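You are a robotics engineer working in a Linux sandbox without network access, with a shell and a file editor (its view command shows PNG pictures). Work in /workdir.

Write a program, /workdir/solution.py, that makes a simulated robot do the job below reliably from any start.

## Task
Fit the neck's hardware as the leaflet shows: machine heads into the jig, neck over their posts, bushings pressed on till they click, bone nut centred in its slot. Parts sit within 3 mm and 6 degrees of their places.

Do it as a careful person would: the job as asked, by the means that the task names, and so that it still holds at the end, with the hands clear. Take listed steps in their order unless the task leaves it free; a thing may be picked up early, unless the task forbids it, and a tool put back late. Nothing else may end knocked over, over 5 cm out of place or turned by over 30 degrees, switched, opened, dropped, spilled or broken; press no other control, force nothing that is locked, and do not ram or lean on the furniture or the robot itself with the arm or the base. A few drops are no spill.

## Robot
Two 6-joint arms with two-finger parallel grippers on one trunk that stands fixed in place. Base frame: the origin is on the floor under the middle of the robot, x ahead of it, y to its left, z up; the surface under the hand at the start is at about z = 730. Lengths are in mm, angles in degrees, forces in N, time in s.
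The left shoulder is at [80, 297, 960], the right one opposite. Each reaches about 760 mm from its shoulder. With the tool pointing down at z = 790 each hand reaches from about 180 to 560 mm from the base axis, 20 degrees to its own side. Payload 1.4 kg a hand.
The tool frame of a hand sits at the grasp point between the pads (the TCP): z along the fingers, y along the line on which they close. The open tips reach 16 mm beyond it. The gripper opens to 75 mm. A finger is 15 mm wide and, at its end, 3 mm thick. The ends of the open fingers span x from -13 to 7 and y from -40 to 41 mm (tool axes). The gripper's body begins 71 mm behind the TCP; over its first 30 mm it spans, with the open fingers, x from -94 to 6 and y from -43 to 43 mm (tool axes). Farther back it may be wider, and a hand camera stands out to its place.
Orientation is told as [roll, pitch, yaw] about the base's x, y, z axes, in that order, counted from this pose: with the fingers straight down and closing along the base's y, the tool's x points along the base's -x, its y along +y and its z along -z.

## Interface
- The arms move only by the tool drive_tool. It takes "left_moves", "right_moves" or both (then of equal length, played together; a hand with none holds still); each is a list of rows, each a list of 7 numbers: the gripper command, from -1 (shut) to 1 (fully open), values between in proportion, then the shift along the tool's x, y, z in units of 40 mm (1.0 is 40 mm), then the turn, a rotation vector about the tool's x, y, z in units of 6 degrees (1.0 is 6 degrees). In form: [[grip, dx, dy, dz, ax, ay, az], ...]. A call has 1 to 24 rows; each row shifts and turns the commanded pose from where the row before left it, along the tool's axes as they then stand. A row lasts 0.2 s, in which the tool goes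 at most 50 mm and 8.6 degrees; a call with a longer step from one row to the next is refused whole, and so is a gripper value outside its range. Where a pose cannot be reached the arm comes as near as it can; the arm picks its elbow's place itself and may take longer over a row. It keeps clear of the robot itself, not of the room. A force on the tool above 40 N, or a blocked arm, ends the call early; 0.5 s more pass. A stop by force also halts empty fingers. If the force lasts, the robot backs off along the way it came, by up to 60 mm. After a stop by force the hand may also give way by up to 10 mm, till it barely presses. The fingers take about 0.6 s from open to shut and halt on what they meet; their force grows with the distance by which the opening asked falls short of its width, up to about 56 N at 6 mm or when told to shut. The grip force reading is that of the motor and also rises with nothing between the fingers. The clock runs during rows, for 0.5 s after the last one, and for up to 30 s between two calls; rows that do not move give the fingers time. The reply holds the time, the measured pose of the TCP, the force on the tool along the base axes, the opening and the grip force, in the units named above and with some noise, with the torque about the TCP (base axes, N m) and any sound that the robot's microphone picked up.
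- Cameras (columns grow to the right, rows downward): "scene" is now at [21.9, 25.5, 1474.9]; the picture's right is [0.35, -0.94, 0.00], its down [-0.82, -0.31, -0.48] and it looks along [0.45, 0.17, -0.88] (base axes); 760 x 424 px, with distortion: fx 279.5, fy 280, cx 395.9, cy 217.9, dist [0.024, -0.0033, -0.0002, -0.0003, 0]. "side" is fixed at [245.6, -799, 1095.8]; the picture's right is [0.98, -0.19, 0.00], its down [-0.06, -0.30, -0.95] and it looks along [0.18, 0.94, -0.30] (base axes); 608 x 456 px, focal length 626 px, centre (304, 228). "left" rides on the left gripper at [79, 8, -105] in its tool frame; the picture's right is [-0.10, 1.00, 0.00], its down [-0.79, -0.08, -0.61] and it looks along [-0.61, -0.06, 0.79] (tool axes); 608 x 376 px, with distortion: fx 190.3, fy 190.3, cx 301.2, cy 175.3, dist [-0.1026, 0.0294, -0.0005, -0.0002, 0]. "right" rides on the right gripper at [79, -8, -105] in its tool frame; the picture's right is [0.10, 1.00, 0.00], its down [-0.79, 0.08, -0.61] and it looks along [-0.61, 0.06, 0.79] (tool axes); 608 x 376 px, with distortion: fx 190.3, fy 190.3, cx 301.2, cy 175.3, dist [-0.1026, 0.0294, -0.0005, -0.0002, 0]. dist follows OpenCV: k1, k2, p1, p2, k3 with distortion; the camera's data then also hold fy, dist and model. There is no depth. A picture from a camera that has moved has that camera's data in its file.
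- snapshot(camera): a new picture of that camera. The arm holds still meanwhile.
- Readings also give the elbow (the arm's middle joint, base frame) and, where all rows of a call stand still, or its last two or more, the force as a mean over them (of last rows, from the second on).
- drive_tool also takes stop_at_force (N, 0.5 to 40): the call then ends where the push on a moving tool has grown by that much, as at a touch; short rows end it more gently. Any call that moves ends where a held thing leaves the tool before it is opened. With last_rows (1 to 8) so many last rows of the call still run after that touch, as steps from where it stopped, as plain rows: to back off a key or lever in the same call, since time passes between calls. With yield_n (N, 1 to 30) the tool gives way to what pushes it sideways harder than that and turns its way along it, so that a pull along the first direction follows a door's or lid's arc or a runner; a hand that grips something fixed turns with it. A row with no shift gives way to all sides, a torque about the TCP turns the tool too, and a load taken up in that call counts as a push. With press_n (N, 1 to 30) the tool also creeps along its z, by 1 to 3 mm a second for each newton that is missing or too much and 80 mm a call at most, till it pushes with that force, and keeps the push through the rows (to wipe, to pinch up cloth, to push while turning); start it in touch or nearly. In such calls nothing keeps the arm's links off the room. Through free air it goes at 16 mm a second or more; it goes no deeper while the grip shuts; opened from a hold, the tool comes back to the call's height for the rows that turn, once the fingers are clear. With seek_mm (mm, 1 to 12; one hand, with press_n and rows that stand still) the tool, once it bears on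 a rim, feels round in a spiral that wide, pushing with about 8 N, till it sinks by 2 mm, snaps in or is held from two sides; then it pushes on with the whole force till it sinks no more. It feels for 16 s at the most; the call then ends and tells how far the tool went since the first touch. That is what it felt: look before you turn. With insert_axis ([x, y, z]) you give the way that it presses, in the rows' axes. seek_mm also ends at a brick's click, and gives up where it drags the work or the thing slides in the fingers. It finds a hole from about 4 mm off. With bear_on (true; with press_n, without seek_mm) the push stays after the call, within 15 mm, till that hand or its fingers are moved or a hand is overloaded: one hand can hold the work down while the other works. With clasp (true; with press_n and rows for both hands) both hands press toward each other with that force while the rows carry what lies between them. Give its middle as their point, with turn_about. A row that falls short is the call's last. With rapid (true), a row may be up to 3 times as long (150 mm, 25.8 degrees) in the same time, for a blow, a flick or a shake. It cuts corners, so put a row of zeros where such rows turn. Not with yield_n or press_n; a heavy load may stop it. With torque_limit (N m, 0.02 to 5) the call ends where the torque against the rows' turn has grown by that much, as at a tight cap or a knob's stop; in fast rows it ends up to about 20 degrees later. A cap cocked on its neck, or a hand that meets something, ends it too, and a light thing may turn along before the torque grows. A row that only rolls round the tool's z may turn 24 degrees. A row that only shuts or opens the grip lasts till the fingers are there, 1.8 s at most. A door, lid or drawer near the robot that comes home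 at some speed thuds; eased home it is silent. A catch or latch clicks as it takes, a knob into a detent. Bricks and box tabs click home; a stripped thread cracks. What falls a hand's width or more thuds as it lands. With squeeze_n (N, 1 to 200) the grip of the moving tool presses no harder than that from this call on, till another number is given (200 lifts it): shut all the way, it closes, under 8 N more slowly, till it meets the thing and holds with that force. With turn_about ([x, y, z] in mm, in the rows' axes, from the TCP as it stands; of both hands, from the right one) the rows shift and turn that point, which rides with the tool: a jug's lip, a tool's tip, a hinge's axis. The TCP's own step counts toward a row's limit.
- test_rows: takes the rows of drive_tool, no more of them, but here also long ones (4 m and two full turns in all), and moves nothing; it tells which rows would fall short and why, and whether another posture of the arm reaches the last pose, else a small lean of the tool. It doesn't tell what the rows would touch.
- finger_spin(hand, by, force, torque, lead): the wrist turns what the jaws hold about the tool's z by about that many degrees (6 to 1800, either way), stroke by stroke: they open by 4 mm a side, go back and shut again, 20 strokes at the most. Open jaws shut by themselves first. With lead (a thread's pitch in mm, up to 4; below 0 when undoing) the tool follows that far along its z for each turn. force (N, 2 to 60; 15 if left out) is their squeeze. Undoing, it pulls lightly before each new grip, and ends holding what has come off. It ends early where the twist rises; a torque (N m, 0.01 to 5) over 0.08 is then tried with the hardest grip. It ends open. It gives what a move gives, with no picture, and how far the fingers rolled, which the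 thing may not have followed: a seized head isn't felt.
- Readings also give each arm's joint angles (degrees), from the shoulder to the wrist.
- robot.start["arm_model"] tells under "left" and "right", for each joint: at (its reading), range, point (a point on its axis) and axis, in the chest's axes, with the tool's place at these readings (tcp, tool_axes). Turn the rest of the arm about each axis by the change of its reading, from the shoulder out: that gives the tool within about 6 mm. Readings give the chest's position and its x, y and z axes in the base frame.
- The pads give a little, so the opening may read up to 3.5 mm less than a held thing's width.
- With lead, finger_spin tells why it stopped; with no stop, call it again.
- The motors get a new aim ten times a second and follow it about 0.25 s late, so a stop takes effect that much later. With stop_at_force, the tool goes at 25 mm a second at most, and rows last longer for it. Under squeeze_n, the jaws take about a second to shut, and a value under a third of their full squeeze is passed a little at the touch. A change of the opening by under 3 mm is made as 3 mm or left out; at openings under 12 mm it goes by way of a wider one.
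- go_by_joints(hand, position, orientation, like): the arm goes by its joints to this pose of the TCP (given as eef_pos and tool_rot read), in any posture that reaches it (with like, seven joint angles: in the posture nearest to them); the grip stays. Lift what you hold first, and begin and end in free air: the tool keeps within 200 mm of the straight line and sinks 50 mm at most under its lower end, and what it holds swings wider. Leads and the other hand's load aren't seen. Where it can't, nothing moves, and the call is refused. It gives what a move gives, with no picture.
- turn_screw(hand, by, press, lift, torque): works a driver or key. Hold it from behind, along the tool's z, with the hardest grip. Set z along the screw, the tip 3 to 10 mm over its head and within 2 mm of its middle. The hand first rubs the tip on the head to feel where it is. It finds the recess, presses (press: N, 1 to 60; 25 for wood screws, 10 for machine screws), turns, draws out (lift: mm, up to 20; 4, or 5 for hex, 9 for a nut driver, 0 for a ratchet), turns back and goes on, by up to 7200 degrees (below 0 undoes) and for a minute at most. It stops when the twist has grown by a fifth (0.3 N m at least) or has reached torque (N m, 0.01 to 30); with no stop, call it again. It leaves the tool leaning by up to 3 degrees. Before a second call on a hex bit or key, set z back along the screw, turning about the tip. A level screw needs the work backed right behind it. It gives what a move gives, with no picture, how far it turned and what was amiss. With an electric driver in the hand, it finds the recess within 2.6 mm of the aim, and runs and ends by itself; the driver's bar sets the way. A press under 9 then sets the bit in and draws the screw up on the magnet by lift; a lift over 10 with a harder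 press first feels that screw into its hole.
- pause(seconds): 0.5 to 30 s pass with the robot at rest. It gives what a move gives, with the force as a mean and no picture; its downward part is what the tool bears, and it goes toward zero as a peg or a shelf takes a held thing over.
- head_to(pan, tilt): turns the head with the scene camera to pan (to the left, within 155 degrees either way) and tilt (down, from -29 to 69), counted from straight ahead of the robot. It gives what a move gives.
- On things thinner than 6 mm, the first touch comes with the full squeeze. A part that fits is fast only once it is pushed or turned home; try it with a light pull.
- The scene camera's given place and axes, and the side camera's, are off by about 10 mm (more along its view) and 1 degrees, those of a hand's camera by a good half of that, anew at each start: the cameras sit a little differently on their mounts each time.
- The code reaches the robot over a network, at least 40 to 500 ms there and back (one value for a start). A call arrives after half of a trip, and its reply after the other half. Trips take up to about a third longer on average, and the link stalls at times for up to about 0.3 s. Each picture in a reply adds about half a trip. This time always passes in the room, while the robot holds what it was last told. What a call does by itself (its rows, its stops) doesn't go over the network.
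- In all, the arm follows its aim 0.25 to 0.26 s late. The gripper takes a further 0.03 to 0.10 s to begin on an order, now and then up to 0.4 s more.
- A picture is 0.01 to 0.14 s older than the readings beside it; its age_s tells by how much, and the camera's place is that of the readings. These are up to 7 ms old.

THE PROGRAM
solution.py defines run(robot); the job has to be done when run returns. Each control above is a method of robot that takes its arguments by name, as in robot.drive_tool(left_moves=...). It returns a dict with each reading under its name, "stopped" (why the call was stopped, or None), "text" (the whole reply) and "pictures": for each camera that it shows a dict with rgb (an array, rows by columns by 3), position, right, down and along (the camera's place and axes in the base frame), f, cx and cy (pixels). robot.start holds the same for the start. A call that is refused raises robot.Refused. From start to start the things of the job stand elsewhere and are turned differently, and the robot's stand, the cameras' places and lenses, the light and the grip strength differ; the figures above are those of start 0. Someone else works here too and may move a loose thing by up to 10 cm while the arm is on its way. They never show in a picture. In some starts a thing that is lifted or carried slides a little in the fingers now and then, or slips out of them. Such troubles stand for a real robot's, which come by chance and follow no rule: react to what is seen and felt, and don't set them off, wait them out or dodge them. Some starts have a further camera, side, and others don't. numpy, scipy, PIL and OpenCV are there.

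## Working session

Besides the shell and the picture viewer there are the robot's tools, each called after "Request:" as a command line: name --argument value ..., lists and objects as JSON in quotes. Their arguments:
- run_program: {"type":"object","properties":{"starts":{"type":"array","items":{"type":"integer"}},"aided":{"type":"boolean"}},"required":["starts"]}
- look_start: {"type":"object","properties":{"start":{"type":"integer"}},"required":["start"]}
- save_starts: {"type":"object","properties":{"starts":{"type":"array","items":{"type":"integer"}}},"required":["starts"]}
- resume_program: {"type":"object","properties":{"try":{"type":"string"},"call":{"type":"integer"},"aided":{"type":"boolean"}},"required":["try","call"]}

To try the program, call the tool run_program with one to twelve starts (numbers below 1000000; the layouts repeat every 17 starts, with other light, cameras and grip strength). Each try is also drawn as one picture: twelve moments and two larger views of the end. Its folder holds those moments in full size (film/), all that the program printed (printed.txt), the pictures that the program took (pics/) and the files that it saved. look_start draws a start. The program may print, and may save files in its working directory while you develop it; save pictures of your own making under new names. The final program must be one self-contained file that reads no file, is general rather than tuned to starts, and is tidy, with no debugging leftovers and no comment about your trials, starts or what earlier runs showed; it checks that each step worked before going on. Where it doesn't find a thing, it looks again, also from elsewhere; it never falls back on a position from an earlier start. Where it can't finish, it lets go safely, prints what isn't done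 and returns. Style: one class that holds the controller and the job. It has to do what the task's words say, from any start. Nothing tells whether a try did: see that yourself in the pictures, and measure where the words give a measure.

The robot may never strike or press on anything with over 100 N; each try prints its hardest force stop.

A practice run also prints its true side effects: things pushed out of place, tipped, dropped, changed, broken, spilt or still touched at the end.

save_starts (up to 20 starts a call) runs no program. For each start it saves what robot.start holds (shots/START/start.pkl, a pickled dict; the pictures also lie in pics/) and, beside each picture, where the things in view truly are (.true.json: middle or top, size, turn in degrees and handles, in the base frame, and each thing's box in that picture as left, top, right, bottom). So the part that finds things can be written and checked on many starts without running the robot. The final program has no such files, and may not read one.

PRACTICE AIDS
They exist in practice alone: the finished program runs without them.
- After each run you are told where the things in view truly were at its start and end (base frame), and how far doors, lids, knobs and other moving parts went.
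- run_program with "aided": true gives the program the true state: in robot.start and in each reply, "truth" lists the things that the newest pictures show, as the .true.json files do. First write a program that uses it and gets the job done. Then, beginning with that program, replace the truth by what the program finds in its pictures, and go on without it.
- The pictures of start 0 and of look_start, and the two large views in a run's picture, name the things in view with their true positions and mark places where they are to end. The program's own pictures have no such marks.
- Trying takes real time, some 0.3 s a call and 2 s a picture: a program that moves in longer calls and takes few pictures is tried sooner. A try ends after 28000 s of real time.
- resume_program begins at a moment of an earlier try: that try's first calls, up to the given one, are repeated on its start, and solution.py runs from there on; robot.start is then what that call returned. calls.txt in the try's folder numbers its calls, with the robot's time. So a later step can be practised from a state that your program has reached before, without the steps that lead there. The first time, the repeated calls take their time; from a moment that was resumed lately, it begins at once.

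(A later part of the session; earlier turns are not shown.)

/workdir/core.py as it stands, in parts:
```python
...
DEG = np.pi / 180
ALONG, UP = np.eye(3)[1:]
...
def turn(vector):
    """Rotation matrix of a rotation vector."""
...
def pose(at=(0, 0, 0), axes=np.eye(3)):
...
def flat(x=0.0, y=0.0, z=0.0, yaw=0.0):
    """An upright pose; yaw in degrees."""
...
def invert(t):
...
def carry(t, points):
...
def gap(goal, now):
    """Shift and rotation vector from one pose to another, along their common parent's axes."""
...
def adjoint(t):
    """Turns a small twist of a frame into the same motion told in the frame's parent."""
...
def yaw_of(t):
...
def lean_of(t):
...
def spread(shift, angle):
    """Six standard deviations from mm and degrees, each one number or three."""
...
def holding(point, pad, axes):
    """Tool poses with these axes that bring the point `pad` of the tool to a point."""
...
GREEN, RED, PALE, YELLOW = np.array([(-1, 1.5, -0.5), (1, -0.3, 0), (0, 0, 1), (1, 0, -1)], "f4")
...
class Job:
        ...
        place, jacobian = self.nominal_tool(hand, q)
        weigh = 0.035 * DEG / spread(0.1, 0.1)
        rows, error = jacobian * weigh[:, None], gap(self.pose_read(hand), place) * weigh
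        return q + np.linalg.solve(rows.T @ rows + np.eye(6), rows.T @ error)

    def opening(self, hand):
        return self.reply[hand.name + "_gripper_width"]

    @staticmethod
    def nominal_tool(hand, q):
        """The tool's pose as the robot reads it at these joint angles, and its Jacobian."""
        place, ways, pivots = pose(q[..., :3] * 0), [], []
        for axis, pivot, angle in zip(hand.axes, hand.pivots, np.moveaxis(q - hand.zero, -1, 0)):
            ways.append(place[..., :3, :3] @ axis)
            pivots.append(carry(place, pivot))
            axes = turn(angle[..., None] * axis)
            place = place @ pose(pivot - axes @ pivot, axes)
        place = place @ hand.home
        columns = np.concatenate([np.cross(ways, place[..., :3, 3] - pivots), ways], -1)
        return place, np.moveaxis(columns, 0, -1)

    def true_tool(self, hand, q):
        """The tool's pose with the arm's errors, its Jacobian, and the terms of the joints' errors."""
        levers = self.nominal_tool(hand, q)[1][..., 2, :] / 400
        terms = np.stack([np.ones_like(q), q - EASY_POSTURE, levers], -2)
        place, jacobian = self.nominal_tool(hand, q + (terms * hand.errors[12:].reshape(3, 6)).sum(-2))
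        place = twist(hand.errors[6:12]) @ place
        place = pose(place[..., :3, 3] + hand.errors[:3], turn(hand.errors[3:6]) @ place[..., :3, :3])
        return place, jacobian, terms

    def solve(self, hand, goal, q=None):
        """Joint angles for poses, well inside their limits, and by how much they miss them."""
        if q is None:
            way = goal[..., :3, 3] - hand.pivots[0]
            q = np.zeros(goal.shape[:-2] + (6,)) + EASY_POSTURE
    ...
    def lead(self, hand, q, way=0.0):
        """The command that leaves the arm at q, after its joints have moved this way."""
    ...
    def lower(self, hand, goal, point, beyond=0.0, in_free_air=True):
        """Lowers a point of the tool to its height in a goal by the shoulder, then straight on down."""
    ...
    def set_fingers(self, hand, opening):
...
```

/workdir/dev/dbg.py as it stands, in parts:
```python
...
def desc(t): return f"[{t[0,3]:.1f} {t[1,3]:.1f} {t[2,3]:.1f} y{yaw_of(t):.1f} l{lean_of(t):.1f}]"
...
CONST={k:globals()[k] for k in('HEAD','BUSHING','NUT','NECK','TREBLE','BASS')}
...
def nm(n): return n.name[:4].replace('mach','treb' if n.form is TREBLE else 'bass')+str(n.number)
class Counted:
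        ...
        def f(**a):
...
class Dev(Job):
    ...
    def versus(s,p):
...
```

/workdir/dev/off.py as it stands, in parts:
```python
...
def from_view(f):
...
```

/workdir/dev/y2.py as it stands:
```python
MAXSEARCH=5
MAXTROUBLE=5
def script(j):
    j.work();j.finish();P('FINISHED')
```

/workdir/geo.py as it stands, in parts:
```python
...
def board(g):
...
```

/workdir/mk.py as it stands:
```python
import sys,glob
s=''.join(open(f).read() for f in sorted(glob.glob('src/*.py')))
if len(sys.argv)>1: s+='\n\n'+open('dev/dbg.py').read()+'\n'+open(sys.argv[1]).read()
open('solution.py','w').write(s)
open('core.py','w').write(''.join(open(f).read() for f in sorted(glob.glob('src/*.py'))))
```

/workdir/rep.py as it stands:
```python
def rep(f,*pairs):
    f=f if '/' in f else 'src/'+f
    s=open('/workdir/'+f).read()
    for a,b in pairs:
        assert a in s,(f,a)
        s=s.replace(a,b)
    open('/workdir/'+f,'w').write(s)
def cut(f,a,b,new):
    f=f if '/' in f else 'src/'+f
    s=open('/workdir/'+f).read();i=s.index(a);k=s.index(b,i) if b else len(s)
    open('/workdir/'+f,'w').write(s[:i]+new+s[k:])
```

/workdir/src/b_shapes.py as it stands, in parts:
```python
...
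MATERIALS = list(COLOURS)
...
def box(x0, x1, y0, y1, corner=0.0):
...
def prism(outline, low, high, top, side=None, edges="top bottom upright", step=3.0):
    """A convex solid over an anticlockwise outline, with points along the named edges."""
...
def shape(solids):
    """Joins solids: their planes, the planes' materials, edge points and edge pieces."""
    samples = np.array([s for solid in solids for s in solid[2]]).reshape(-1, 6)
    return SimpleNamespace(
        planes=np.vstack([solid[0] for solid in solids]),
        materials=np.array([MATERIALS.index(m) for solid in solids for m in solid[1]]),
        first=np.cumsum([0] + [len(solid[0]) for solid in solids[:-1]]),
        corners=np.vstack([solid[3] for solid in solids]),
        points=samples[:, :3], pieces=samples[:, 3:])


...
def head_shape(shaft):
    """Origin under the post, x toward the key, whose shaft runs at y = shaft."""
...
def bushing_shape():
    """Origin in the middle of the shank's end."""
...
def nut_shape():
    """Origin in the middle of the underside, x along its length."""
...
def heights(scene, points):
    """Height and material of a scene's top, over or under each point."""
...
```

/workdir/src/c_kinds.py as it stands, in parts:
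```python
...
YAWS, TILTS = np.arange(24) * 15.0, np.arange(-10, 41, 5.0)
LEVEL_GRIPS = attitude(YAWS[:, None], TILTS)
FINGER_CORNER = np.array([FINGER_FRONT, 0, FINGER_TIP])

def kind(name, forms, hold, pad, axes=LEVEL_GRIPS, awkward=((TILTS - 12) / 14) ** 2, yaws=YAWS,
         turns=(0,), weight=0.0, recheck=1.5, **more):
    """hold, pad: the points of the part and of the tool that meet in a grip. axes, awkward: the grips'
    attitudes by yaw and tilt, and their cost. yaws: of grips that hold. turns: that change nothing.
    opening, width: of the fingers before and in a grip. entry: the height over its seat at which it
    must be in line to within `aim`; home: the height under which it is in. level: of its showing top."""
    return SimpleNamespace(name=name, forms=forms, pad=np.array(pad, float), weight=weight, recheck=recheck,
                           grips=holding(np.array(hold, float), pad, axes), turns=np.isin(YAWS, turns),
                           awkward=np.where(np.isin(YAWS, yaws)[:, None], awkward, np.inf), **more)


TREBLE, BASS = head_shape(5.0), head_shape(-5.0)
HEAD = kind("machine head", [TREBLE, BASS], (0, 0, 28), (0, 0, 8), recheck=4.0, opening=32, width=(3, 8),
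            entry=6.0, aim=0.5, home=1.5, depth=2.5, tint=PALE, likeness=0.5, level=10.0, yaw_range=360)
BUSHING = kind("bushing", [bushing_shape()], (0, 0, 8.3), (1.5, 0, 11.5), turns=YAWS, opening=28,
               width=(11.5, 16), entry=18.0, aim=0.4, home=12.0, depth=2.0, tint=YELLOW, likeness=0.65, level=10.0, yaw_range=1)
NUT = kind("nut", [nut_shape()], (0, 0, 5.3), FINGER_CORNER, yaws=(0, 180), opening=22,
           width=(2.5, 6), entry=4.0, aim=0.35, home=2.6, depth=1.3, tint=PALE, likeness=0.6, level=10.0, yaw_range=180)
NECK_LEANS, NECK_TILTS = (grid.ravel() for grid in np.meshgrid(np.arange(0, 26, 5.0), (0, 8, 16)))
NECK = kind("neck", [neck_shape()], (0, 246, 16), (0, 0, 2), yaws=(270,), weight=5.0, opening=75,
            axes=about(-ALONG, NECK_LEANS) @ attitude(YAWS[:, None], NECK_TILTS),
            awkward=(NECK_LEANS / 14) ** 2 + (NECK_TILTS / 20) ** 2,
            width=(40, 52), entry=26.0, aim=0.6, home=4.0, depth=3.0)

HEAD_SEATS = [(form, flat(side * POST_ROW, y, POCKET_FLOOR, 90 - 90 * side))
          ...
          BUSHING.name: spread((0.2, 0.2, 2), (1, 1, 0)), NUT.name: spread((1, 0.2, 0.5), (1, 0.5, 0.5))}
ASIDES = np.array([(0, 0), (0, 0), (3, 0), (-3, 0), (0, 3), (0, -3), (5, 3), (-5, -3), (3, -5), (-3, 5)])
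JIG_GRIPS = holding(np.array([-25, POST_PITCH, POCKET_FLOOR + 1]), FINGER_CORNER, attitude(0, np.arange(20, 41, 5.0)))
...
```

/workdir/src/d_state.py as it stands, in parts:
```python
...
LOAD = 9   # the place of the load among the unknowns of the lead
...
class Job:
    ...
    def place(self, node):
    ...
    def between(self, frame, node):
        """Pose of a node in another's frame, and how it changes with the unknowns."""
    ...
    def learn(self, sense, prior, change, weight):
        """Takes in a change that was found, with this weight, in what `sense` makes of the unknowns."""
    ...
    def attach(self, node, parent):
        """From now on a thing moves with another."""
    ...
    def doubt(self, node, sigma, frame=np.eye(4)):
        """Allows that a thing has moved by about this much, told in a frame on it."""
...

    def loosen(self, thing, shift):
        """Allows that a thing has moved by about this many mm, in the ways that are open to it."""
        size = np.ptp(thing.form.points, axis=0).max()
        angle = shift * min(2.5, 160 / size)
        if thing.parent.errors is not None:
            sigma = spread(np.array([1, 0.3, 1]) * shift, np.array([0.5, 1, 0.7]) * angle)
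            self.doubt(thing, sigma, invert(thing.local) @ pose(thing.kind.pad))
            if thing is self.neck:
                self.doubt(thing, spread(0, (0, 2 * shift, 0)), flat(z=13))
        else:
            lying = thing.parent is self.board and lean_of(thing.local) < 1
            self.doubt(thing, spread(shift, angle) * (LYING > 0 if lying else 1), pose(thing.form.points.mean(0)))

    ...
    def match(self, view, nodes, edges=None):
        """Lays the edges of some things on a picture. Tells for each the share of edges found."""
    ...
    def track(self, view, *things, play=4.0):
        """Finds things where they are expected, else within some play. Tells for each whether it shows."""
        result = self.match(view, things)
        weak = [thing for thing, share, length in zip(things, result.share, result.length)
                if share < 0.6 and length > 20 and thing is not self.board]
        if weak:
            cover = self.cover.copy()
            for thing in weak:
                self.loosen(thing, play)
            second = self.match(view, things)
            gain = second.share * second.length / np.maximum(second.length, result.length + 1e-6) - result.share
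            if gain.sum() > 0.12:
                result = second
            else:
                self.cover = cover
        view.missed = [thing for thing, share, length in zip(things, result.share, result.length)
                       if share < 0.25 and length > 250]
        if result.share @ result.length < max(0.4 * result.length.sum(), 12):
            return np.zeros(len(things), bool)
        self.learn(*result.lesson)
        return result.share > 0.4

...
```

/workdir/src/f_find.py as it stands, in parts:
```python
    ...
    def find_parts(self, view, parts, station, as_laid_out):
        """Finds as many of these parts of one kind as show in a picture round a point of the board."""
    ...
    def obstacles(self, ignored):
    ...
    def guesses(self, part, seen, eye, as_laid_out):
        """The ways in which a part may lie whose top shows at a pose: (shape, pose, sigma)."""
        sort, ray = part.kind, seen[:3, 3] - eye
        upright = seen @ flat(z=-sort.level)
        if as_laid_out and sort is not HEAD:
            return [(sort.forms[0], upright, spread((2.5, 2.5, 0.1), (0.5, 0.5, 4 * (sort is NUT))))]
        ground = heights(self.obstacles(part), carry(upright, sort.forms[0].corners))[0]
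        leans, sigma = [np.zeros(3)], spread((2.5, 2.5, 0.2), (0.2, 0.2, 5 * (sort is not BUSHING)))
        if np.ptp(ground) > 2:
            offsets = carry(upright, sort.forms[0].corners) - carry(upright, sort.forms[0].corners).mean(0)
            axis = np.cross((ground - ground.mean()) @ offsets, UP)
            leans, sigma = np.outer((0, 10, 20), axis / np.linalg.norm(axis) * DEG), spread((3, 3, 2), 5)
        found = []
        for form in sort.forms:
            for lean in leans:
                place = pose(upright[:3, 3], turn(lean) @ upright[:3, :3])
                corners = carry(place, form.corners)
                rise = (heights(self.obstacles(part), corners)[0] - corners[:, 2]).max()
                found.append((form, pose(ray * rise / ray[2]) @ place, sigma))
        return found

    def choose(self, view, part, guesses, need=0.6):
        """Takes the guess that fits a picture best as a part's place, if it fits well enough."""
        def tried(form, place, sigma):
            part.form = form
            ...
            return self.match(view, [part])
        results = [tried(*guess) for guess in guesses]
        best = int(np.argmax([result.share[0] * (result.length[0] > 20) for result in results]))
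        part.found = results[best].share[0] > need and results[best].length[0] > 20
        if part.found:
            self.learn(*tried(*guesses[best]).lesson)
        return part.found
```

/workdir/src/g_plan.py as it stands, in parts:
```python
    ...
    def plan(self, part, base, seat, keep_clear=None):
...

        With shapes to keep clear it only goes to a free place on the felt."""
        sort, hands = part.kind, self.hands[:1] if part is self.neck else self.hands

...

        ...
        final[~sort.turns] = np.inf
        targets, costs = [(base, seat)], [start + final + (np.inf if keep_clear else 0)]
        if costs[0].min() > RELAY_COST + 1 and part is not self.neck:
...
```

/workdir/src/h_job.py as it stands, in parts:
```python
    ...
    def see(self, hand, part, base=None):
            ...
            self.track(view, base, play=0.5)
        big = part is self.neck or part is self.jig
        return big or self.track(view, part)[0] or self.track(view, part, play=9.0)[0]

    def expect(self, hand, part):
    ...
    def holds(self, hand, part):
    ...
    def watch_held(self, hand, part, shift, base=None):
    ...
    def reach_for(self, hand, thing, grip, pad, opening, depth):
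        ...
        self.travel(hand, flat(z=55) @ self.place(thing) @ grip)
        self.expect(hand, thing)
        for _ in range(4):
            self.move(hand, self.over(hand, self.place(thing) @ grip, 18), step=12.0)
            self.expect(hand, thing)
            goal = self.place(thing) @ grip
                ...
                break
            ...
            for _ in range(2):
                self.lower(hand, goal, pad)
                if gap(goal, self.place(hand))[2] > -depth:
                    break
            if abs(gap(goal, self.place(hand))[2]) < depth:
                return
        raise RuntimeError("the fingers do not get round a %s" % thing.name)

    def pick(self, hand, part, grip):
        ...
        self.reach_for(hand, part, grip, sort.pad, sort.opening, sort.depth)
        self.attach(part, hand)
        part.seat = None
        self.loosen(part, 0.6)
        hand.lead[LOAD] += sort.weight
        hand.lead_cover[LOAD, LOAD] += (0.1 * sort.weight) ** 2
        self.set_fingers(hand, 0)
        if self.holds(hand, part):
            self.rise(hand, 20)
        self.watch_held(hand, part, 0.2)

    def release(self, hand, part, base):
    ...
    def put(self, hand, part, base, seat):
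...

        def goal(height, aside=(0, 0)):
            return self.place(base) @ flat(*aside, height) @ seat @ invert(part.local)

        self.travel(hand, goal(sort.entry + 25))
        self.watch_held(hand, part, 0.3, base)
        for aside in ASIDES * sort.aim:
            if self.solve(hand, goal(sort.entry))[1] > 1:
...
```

View /workdir/v/b.png

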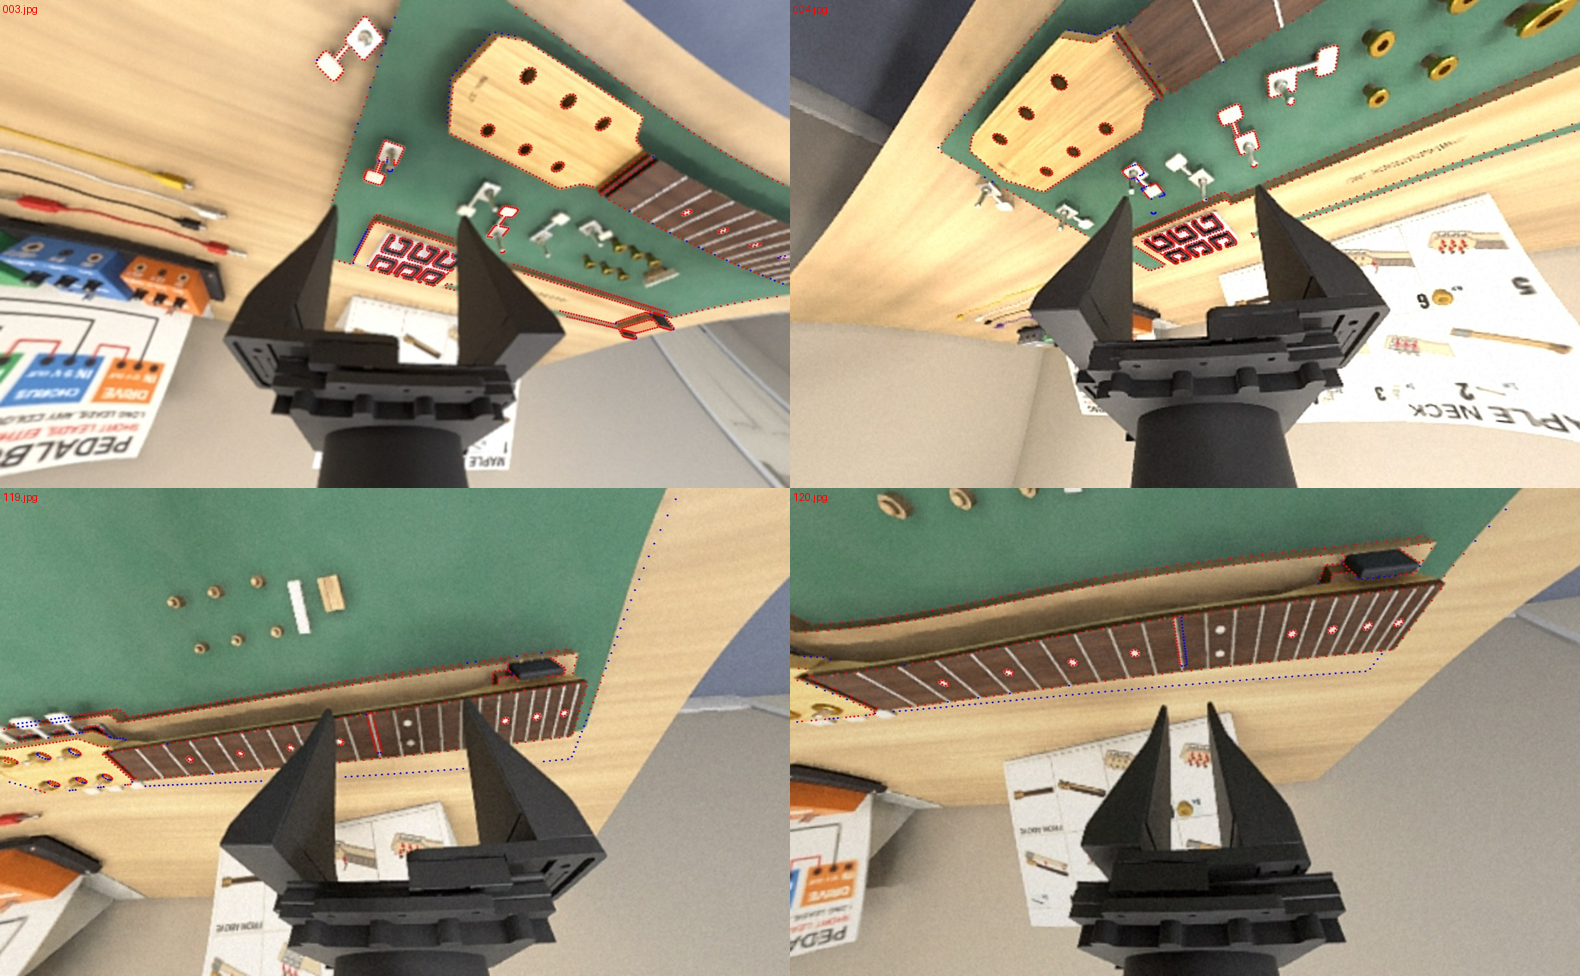

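```bash
cd /workdir && python - <<'E'
from rep import *
rep('b_shapes.py',
('''        corners=np.vstack([solid[3] for solid in solids]),
''','''        corners=np.vstack([solid[3] for solid in solids]),
        skin=np.vstack([(solid[3] + np.roll(solid[3], k, 0)) / 2 for solid in solids for k in (0, 1)]),
'''))
cut('c_kinds.py','def kind(','NECK_LEANS','''def kind(name, forms, hold, pad, axes=LEVEL_GRIPS, awkward=((TILTS - 12) / 14) ** 2, yaws=YAWS,
         turns=(0,), weight=0.0, recheck=1.5, **more):
    """hold, pad: the points of the part and of the tool that meet in a grip. axes, awkward: the grips'
    attitudes by yaw and tilt, and their cost. yaws: of grips that hold. turns: that change nothing.
    opening, width: of the fingers before and in a grip. give: how it can shift and turn between them.
    entry: the height over its seat at which it must be in line to within `aim`; home: the height under
    which it is in. level: of its showing top. likeness, share: how well its colours and edges must match."""
    return SimpleNamespace(name=name, forms=forms, hold=np.array(hold, float), pad=np.array(pad, float),
                           grips=holding(np.array(hold, float), pad, axes), turns=np.isin(YAWS, turns),
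                           awkward=np.where(np.isin(YAWS, yaws)[:, None], awkward, np.inf),
                           weight=weight, recheck=recheck, **more)


TREBLE, BASS = head_shape(5.0), head_shape(-5.0)
HEAD = kind("machine head", [TREBLE, BASS], (0, 0, 28), (0, 0, 8), recheck=4.0, opening=32, width=(3, 8),
            give=np.array([0.6, 0.1, 1, 0.1, 1, 0.7]), entry=6.0, aim=0.5, home=1.5, depth=2.5,
            tint=PALE, likeness=0.5, share=0.8, level=10.0, yaw_range=360)
BUSHING = kind("bushing", [bushing_shape()], (0, 0, 8.3), (1.5, 0, 11.5), turns=YAWS, opening=28, width=(11.5, 15),
               give=np.array([1, 0.2, 1, 0.5, 1, 0.7]), entry=18.0, aim=0.4, home=12.0, depth=2.0,
               tint=YELLOW, likeness=0.65, share=0.6, level=10.0, yaw_range=1)
NUT = kind("nut", [nut_shape()], (0, 0, 5.3), FINGER_CORNER, yaws=(0, 180), opening=22, width=(2.5, 6),
           give=np.array([1, 0.1, 1, 0.1, 1, 0.1]), entry=4.0, aim=0.35, home=2.6, depth=1.3,
           tint=PALE, likeness=0.6, share=0.8, level=10.0, yaw_range=180)
''')
rep('c_kinds.py',
('''            width=(40, 52), entry=26.0''','''            width=(40, 52), give=np.array([1, 0.3, 1, 0.5, 1, 0.7]), entry=26.0'''),
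('''ASIDES = np.array([(0, 0), (0, 0), (3, 0), (-3, 0), (0, 3), (0, -3), (5, 3), (-5, -3), (3, -5), (-3, 5)])''',
 '''ASIDES = np.array([(0, 0), (0, 0), (4, 0), (-4, 0), (0, 3), (0, -3), (7, 0), (-7, 0)])   # along, across the pads'''))
rep('d_state.py',
('''            sigma = spread(np.array([1, 0.3, 1]) * shift, np.array([0.5, 1, 0.7]) * angle)
            self.doubt(thing, sigma, invert(thing.local) @ pose(thing.kind.pad))
''','''            self.doubt(thing, spread(shift, angle) * thing.kind.give, self.pinch(thing))
'''),
('''    def loosen(self, thing, shift):''','''    @staticmethod
    def pinch(part):
        """The frame on a held part that lies between the pads, with y along the line on which they close."""
        tool = invert(part.local)
        return flat(*carry(tool, part.kind.pad), np.arctan2(-tool[0, 1], tool[1, 1]) / DEG)

    def square_up(self, part):
        """The closing pads bring a light part into the middle between them and in line with them."""
        frame = flat(*part.kind.hold, yaw_of(self.pinch(part)))
        if part is self.nut:
            frame = flat(*part.kind.hold)
        seen = part.local @ frame
        across = ALONG * np.sign(seen[1, 1])
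        part.local = pose(seen[:3, 3] * [1, 0, 1], turn(np.cross(seen[:3, 1], across)) @ seen[:3, :3]) @ invert(frame)
        change = np.eye(len(self.cover))
        change[part.slot, part.slot] = adjoint(frame) * (part.kind.give > 0.2) @ adjoint(invert(frame))
        self.cover = change @ self.cover @ change.T

    def loosen(self, thing, shift):'''),
('if gain.sum() > 0.12:','if gain.sum() > 0.25:'))
rep('f_find.py',
('''    def choose(self, view, part, guesses, need=0.6):''','''    def choose(self, view, part, guesses):'''),
('''        results = [tried(*guess) for guess in guesses]
''','''        results = [tried(*guess) for guess in guesses]
        if not results:
            return False
'''),
('results[best].share[0] > need','results[best].share[0] > part.kind.share'))
cut('f_find.py','        ground = heights(self.obstacles(part), carry(upright','    def choose','''        obstacles = self.obstacles(part)

        def landed(form, place):
            """The first pose along the line of sight in which a shape touches what is under it."""
            places = pose(np.outer(np.arange(60, -12, -3.0), ray / ray[2])) @ place
            points = carry(places, form.skin[form.skin[:, 2] < 8][::2])
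            rise = (heights(obstacles, points)[0] - points[..., 2]).max(1)
            first = np.argmax(rise > 0)
            return pose(ray / ray[2] * min(rise[first], 3)) @ places[first]

        under = carry(landed(sort.forms[0], upright), sort.forms[0].skin)
        ground, material = heights(obstacles, under)
        if sort is NUT and np.mean(material == MATERIALS.index("rosewood")) > 0.7:
            return []   # a fret
        leans, sigma = [np.zeros(3)], spread((2.5, 2.5, 0.2), (0.2, 0.2, 5 * (sort is not BUSHING)))
        if np.ptp(ground) > 2:
            axis = np.cross((ground - ground.mean()) @ (under - under.mean(0)), UP)
            leans, sigma = np.outer((0, 10, 20), axis / (np.linalg.norm(axis) + 1e-9) * DEG), spread((3, 3, 2), 5)
        return [(form, landed(form, pose(upright[:3, 3], turn(lean) @ upright[:3, :3])), sigma)
                for form in sort.forms for lean in leans]

''')
rep('g_plan.py',
('''        targets, costs = [(base, seat)], [start + final + (np.inf if keep_clear else 0)]''',
 '''        aside = keep_clear or part is not self.neck and lean_of(self.between(self.board, part)[0]) > 4
        targets, costs = [(base, seat)], [start + final + (np.inf if aside else 0)]'''),
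('''        With shapes to keep clear it only goes to a free place on the felt."""''',
 '''        With shapes to keep clear, or if it does not stand level, it goes to a free place on the felt."""'''))
rep('h_job.py',
('''        big = part is self.neck or part is self.jig
        return big or''','''        big = part is self.neck or part is self.jig
        hidden = part is self.nut and part.parent is hand
        return big or hidden or'''),
('''        self.expect(hand, thing)
        for _ in range(4):
''','''        self.expect(hand, thing)
        allowance = 0.0
        for _ in range(4):
'''),
('''                self.lower(hand, goal, pad)
                if gap(goal, self.place(hand))[2] > -depth:
                    break
            if abs(gap(goal, self.place(hand))[2]) < depth:
                return
''','''                self.lower(hand, flat(z=allowance) @ goal, pad)
                too_low = gap(goal, self.place(hand))[2]
                if too_low > -depth:
                    break
            if abs(too_low) < depth:
                return
            allowance += np.clip(0.6 * too_low, -1, 2)
'''),
('''        self.attach(part, hand)
        part.seat = None
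        self.loosen(part, 0.6)
        hand.lead[LOAD] += sort.weight
        hand.lead_cover[LOAD, LOAD] += (0.1 * sort.weight) ** 2
        self.set_fingers(hand, 0)
        if self.holds(hand, part):
            self.rise(hand, 20)
        self.watch_held(hand, part, 0.2)
''','''        base, part.seat = part.parent, None
        self.attach(part, hand)
        hand.lead[LOAD] += sort.weight
        hand.lead_cover[LOAD, LOAD] += (0.1 * sort.weight) ** 2
        self.set_fingers(hand, 0)
        if not self.holds(hand, part):
            part.found = False
            self.release(hand, part, base)
            raise RuntimeError("the fingers did not close on a %s" % part.name)
        if part is not self.neck:
            self.square_up(part)
        self.loosen(part, 0.6)
        self.rise(hand, 20)
        self.watch_held(hand, part, 0.2)
'''),
('''            return self.place(base) @ flat(*aside, height) @ seat @ invert(part.local)
''','''            shift = flat(yaw=yaw_of(self.pinch(part))) @ flat(*aside)
            return self.place(base) @ seat @ flat(*shift[:2, 3], height) @ invert(part.local)
'''),
('''        for aside in ASIDES * sort.aim:''','''        for aside in (ASIDES[:6, ::-1] * 0.6 if part is self.nut else ASIDES) * sort.aim:'''))
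E
sed -i 's/^MAXSEARCH=5/MAXSEARCH=6/;s/^MAXTROUBLE=5/MAXTROUBLE=6/' dev/y2.py
cat > /tmp/t1.py <<'E'
exec(open('/workdir/dev/off.py').read())
import time
def fix(j):
    j.jig.form=CONST['JF'];j.board.form=CONST['OF'];j.stands=[(shape([prism(box(-13,13,-8,8),-14,0,'cork')]) if len(f.corners)==8 else f,p) for f,p in j.stands]
for f,st in(('025_start0/im/116.pkl',(-19.8,119.6,0)),('025_start0/im/119.pkl',(-6,158,0))):
    j,v=from_view(f);fix(j);j.track(v,j.board,j.jig,j.neck);t=time.time();j.find_parts(v,[j.nut],st,False);print(f,j.nut.found,desc(j.nut.local),time.time()-t)
for f,st in(('025_start0/im/003.pkl',(-30,-320,0)),('025_start8/im/003.pkl',(-30,-320,0)),('025_start1/im/003.pkl',(-30,-320,0)),('025_start3/im/003.pkl',(-30,-320,0))):
    j,v=from_view(f);j.track(v,j.board,j.jig,j.neck);t=time.time();j.find_parts(v,j.heads,st,True);print(f,time.time()-t)
    for h in j.heads:
        if h.found: print('  ',nm(h),desc(h.local),j.versus(h))
j,v=from_view('025_start13/im/128.pkl');print(j.nut.local.round(2));j.square_up(j.nut);print(j.nut.local.round(2));print(j.pinch(j.nut).round(2))
j,v=from_view('025_start8/im/022.pkl');h=j.nodes[13];print(h.local.round(2));j.square_up(h);print(h.local.round(2));print(j.pinch(h).round(2),carry(h.local,(0,0,28)),np.sqrt(np.diag(j.cover)[h.slot]))
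E
python /tmp/t1.py
```

```text
025_start0/im/116.pkl True [-13.1 119.8 0.4 y-0.5 l2.8] 1.098586082458496
025_start0/im/119.pkl True [51.3 136.1 51.5 y2.6 l3.5] 1.268183708190918
025_start0/im/003.pkl 6.676028490066528
   bass9 [-40.2 -334.7 -0.0 y2.0 l0.0] err [8.8 8.5 0.2] true bass [370.0, -187.0, 757.0] y-88.0 l0
   treb10 [-92.5 -348.0 1.4 y-95.0 l4.1] err [8.8 6.7 0.5] true treb [302.0, -215.0, 757.0] y-4.0 l0
   bass11 [-30.3 -379.5 -5.0 y-102.2 l17.1] err [ 9.   8.3 -0.6] true bass [363.0, -249.0, 750.0] y171.0 l18
025_start8/im/003.pkl 4.571673393249512
   bass9 [-52.0 -351.5 -0.7 y-44.3 l0.3] err [ -1.3 -13.6   0.5] true bass [502.0, -115.0, 757.0] y-135.0 l0
   bass10 [-49.2 -303.9 0.0 y60.6 l0.0] err [ -2.4 -14.4   1.2] true bass [505.0, -41.0, 757.0] y-29.0 l0
   bass11 [-116.7 -371.8 -6.0 y-53.6 l10.3] err [  0.3 -12.4  -3. ] true bass [435.0, -141.0, 752.0] y-145.0 l16
025_start1/im/003.pkl 2.6188817024230957
   bass9 [-42.6 -282.1 -0.0 y-4.8 l0.0] err [26.   7.8  1.3] true bass [470.0, -135.0, 757.0] y-95.0 l0
   bass10 [-42.6 -229.5 -0.0 y4.1 l0.0] err [25.9  7.9  1.3] true bass [470.0, -80.0, 757.0] y-86.0 l0
   treb11 [-10.5 -176.5 0.0 y-176.6 l0.0] err [25.5  7.7  1.3] true treb [470.0, -29.0, 757.0] y-88.0 l0
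025_start3/im/003.pkl 4.624988794326782
   bass9 [-102.3 -375.8 -3.0 y81.1 l5.9] err [  2.5 -18.5  -0.7] true bass [397.0, -163.0, 757.0] y-9.0 l0
   treb10 [-16.6 -234.0 0.0 y37.3 l0.0] err [  3.5 -19.4   0.9] true treb [489.0, -23.0, 757.0] y127.0 l0
   bass11 [-8.8 -290.9 -0.0 y-96.5 l0.0] err [  2.7 -18.1   0.9] true bass [482.0, -108.0, 757.0] y173.0 l0
   bass12 [-53.4 -384.3 -5.9 y3.8 l3.0] err [  1.9 -18.6   3.6] true bass [458.0, -187.0, 748.0] y-86.0 l0
[[-0.87 -0.01 -0.5   8.32]
 [-0.01  1.   -0.   -0.4 ]
 [ 0.5  -0.   -0.87 21.83]
 [ 0.    0.    0.    1.  ]]
[[-0.87 -0.   -0.5   8.32]
 [-0.    1.   -0.    0.  ]
 [ 0.5  -0.   -0.87 21.83]
 [ 0.    0.    0.    1.  ]]
[[ 1.   -0.    0.   -0.75]
 [ 0.    1.    0.   -0.  ]
 [ 0.    0.    1.    6.29]
 [ 0.    0.    0.    1.  ]]
[[ 0.71 -0.41 -0.57 16.06]
 [-0.5  -0.87 -0.    0.05]
 [-0.49  0.29 -0.82 30.9 ]
 [ 0.    0.    0.    1.  ]]
[[ 0.71 -0.41 -0.57 16.06]
 [-0.5  -0.87 -0.    0.  ]
 [-0.49  0.28 -0.82 30.9 ]
 [ 0.    0.    0.    1.  ]]
[[-0.87 -0.5   0.   -0.19]
 [ 0.5  -0.87  0.    0.11]
 [ 0.    0.    1.   27.98]
 [ 0.    0.    0.    1.  ]] [0.16 0.   7.86] [1.27 0.73 1.17 0.01 0.02 0.02]
```

```bash
cd /workdir && python - <<'E'
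from rep import *
cut('f_find.py','        obstacles = self.obstacles(part)\n\n        def landed','    def choose','''        obstacles, underside = self.obstacles(part), sort.forms[0].skin[sort.forms[0].skin[:, 2] < 7.5]
        ground = heights(obstacles, carry(upright, underside))[0]
        leans, sigma = [np.zeros(3)], spread((2.5, 2.5, 0.2), (0.2, 0.2, 5 * (sort is not BUSHING)))
        if np.ptp(ground) > 2:
            axis = np.cross((ground - ground.mean()) @ (carry(upright, underside - underside.mean(0)) - upright[:3, 3]), UP)
            leans, sigma = np.outer((0, 10, 20), axis / (np.linalg.norm(axis) + 1e-9) * DEG), spread((3, 3, 2), 5)
        found = []
        for lean in leans:
            place = pose(upright[:3, 3], turn(lean) @ upright[:3, :3])
            points = carry(place, underside)
            rise = (heights(obstacles, points)[0] - points[:, 2]).max()
            found += [(form, pose(ray * rise / ray[2]) @ place, sigma) for form in sort.forms]
        return found

''')
rep('f_find.py',
('''            self.learn(*tried(*guesses[best]).lesson)
        return part.found''','''            self.learn(*tried(*guesses[best]).lesson)
            part.found = not (part is self.nut and self.like_a_fret(part))
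        return part.found

    def like_a_fret(self, part):
        seen = self.between(self.neck, part)[0]
        return abs(seen[0, 3]) < 30 and seen[1, 3] > 105 and abs(seen[0, 0]) > 0.97'''),
('''        if not results:
            return False
''',''))
E
python /tmp/t1.py | head -18; grep -B12 "choose bass14 True" runs/025_start1/log.txt | cut -c1-120 | head -20; python mk.py dev/y2.py
```

```text
025_start0/im/116.pkl True [-15.0 119.9 7.9 y-0.4 l8.5] 1.1141879558563232
025_start0/im/119.pkl False [50.5 135.3 51.0 y7.5 l20.0] 4.236535549163818
025_start0/im/003.pkl 7.1741623878479
   bass9 [-40.2 -334.7 -0.0 y2.0 l0.0] err [8.8 8.5 0.2] true bass [370.0, -187.0, 757.0] y-88.0 l0
   treb10 [-92.5 -348.0 1.4 y-95.0 l4.1] err [8.8 6.7 0.5] true treb [302.0, -215.0, 757.0] y-4.0 l0
   bass11 [-30.4 -379.0 -3.2 y-102.1 l17.0] err [8.8 8.6 1. ] true bass [363.0, -249.0, 750.0] y171.0 l18
025_start8/im/003.pkl 5.896603107452393
   bass9 [-51.9 -351.6 -0.7 y-44.3 l0.3] err [ -1.3 -13.6   0.5] true bass [502.0, -115.0, 757.0] y-135.0 l0
   bass10 [-49.2 -304.0 0.0 y60.6 l0.0] err [ -2.4 -14.4   1.1] true bass [505.0, -41.0, 757.0] y-29.0 l0
   bass11 [-117.9 -372.0 -0.9 y-53.0 l14.0] err [  0.  -13.2   0.8] true bass [435.0, -141.0, 752.0] y-145.0 l16
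025_start1/im/003.pkl 3.45617938041687
   bass9 [-42.6 -282.1 -0.0 y-4.8 l0.0] err [26.   7.8  1.3] true bass [470.0, -135.0, 757.0] y-95.0 l0
   bass10 [-42.6 -229.5 -0.0 y4.1 l0.0] err [25.9  7.9  1.3] true bass [470.0, -80.0, 757.0] y-86.0 l0
   treb11 [-10.5 -176.5 0.0 y-176.6 l0.0] err [25.5  7.7  1.3] true treb [470.0, -29.0, 757.0] y-88.0 l0
025_start3/im/003.pkl 6.4024817943573
   bass9 [-102.3 -375.8 -2.9 y81.1 l5.9] err [  2.4 -18.4  -0.6] true bass [397.0, -163.0, 757.0] y-9.0 l0
   treb10 [-16.6 -234.1 0.0 y37.3 l0.0] err [  3.5 -19.3   0.9] true treb [489.0, -23.0, 757.0] y127.0 l0
   bass11 [-8.8 -290.9 -0.0 y-96.5 l0.0] err [  2.7 -18.1   0.9] true bass [482.0, -108.0, 757.0] y173.0 l0
   choose nut8 True [-21.7 120.1 8.0 y0.1 l0.0] err [-0.7  0.1  0. ] true bone [473.0, 270.0, 752.0] y-90.0 l0
    moved 12 short [-0.22  0.16 -0.13 -0.14 -0.33  0.01] [ 1.   0.5 -0.4] F [-0.5, -0.8, -0.4]
    moved 10 short [ 0.22  0.6  -0.49  0.01  0.13  0.11] [ 1.3  1.4 -2.1] F [-1.9, 0.1, -0.8]
VIEW 7 right t=56.9 call=23 cpu=16 [418.8 -231.7 859.7 y15 t-5]
    match boar5 jig6 neck7 [0.97 0.95 0.88] [443. 673. 585.] surp 2.0 [-4.3  -2.25 -4.9  -0.29  0.53  0.13]
    match treb14 [0.39] [109.] surp 3.1 [-2.42 -8.44 -0.91 -5.19  5.64 -1.51]
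    match treb14 [0.59] [106.] surp 3.1 [-3.33 -8.66 -0.45 -4.75  5.79 -0.49]
    match treb14 [0.53] [89.] surp 2.7 [-3.81 -3.32  0.52 -5.7   4.67 -8.73]
    match bass14 [0.8] [112.] surp 1.8 [-2.2   0.16 -0.6  -3.02  6.59  1.19]
    match bass14 [0.9] [100.] surp 1.8 [-3.52 -0.52 -0.52 -4.17  5.15  2.53]
    match bass14 [0.96] [102.] surp 1.7 [-3.67 -0.94 -0.84 -4.64 -1.15  2.8 ]
    match bass14 [0.96] [102.] surp 1.7 [-3.67 -0.94 -0.84 -4.64 -1.15  2.8 ]
   choose bass14 True [-93.5 -363.9 -1.6 y-125.2 l20.2] err [ 0.8  1.5 -3.1] true bass [388.0, -233.0, 753.0] y150.0 l23
```

```bash
cd /workdir && python - <<'E'
from rep import *
rep('f_find.py',('if np.ptp(ground) > 2:','if sort is HEAD and np.ptp(ground) > 2:'))
E
python /tmp/t1.py | head -2; python mk.py dev/y2.py
```

```text
025_start0/im/116.pkl True [-16.0 120.0 8.0 y-0.5 l0.0] 0.7319116592407227
025_start0/im/119.pkl False [50.4 135.3 51.1 y7.5 l0.0] 2.6321816444396973
```

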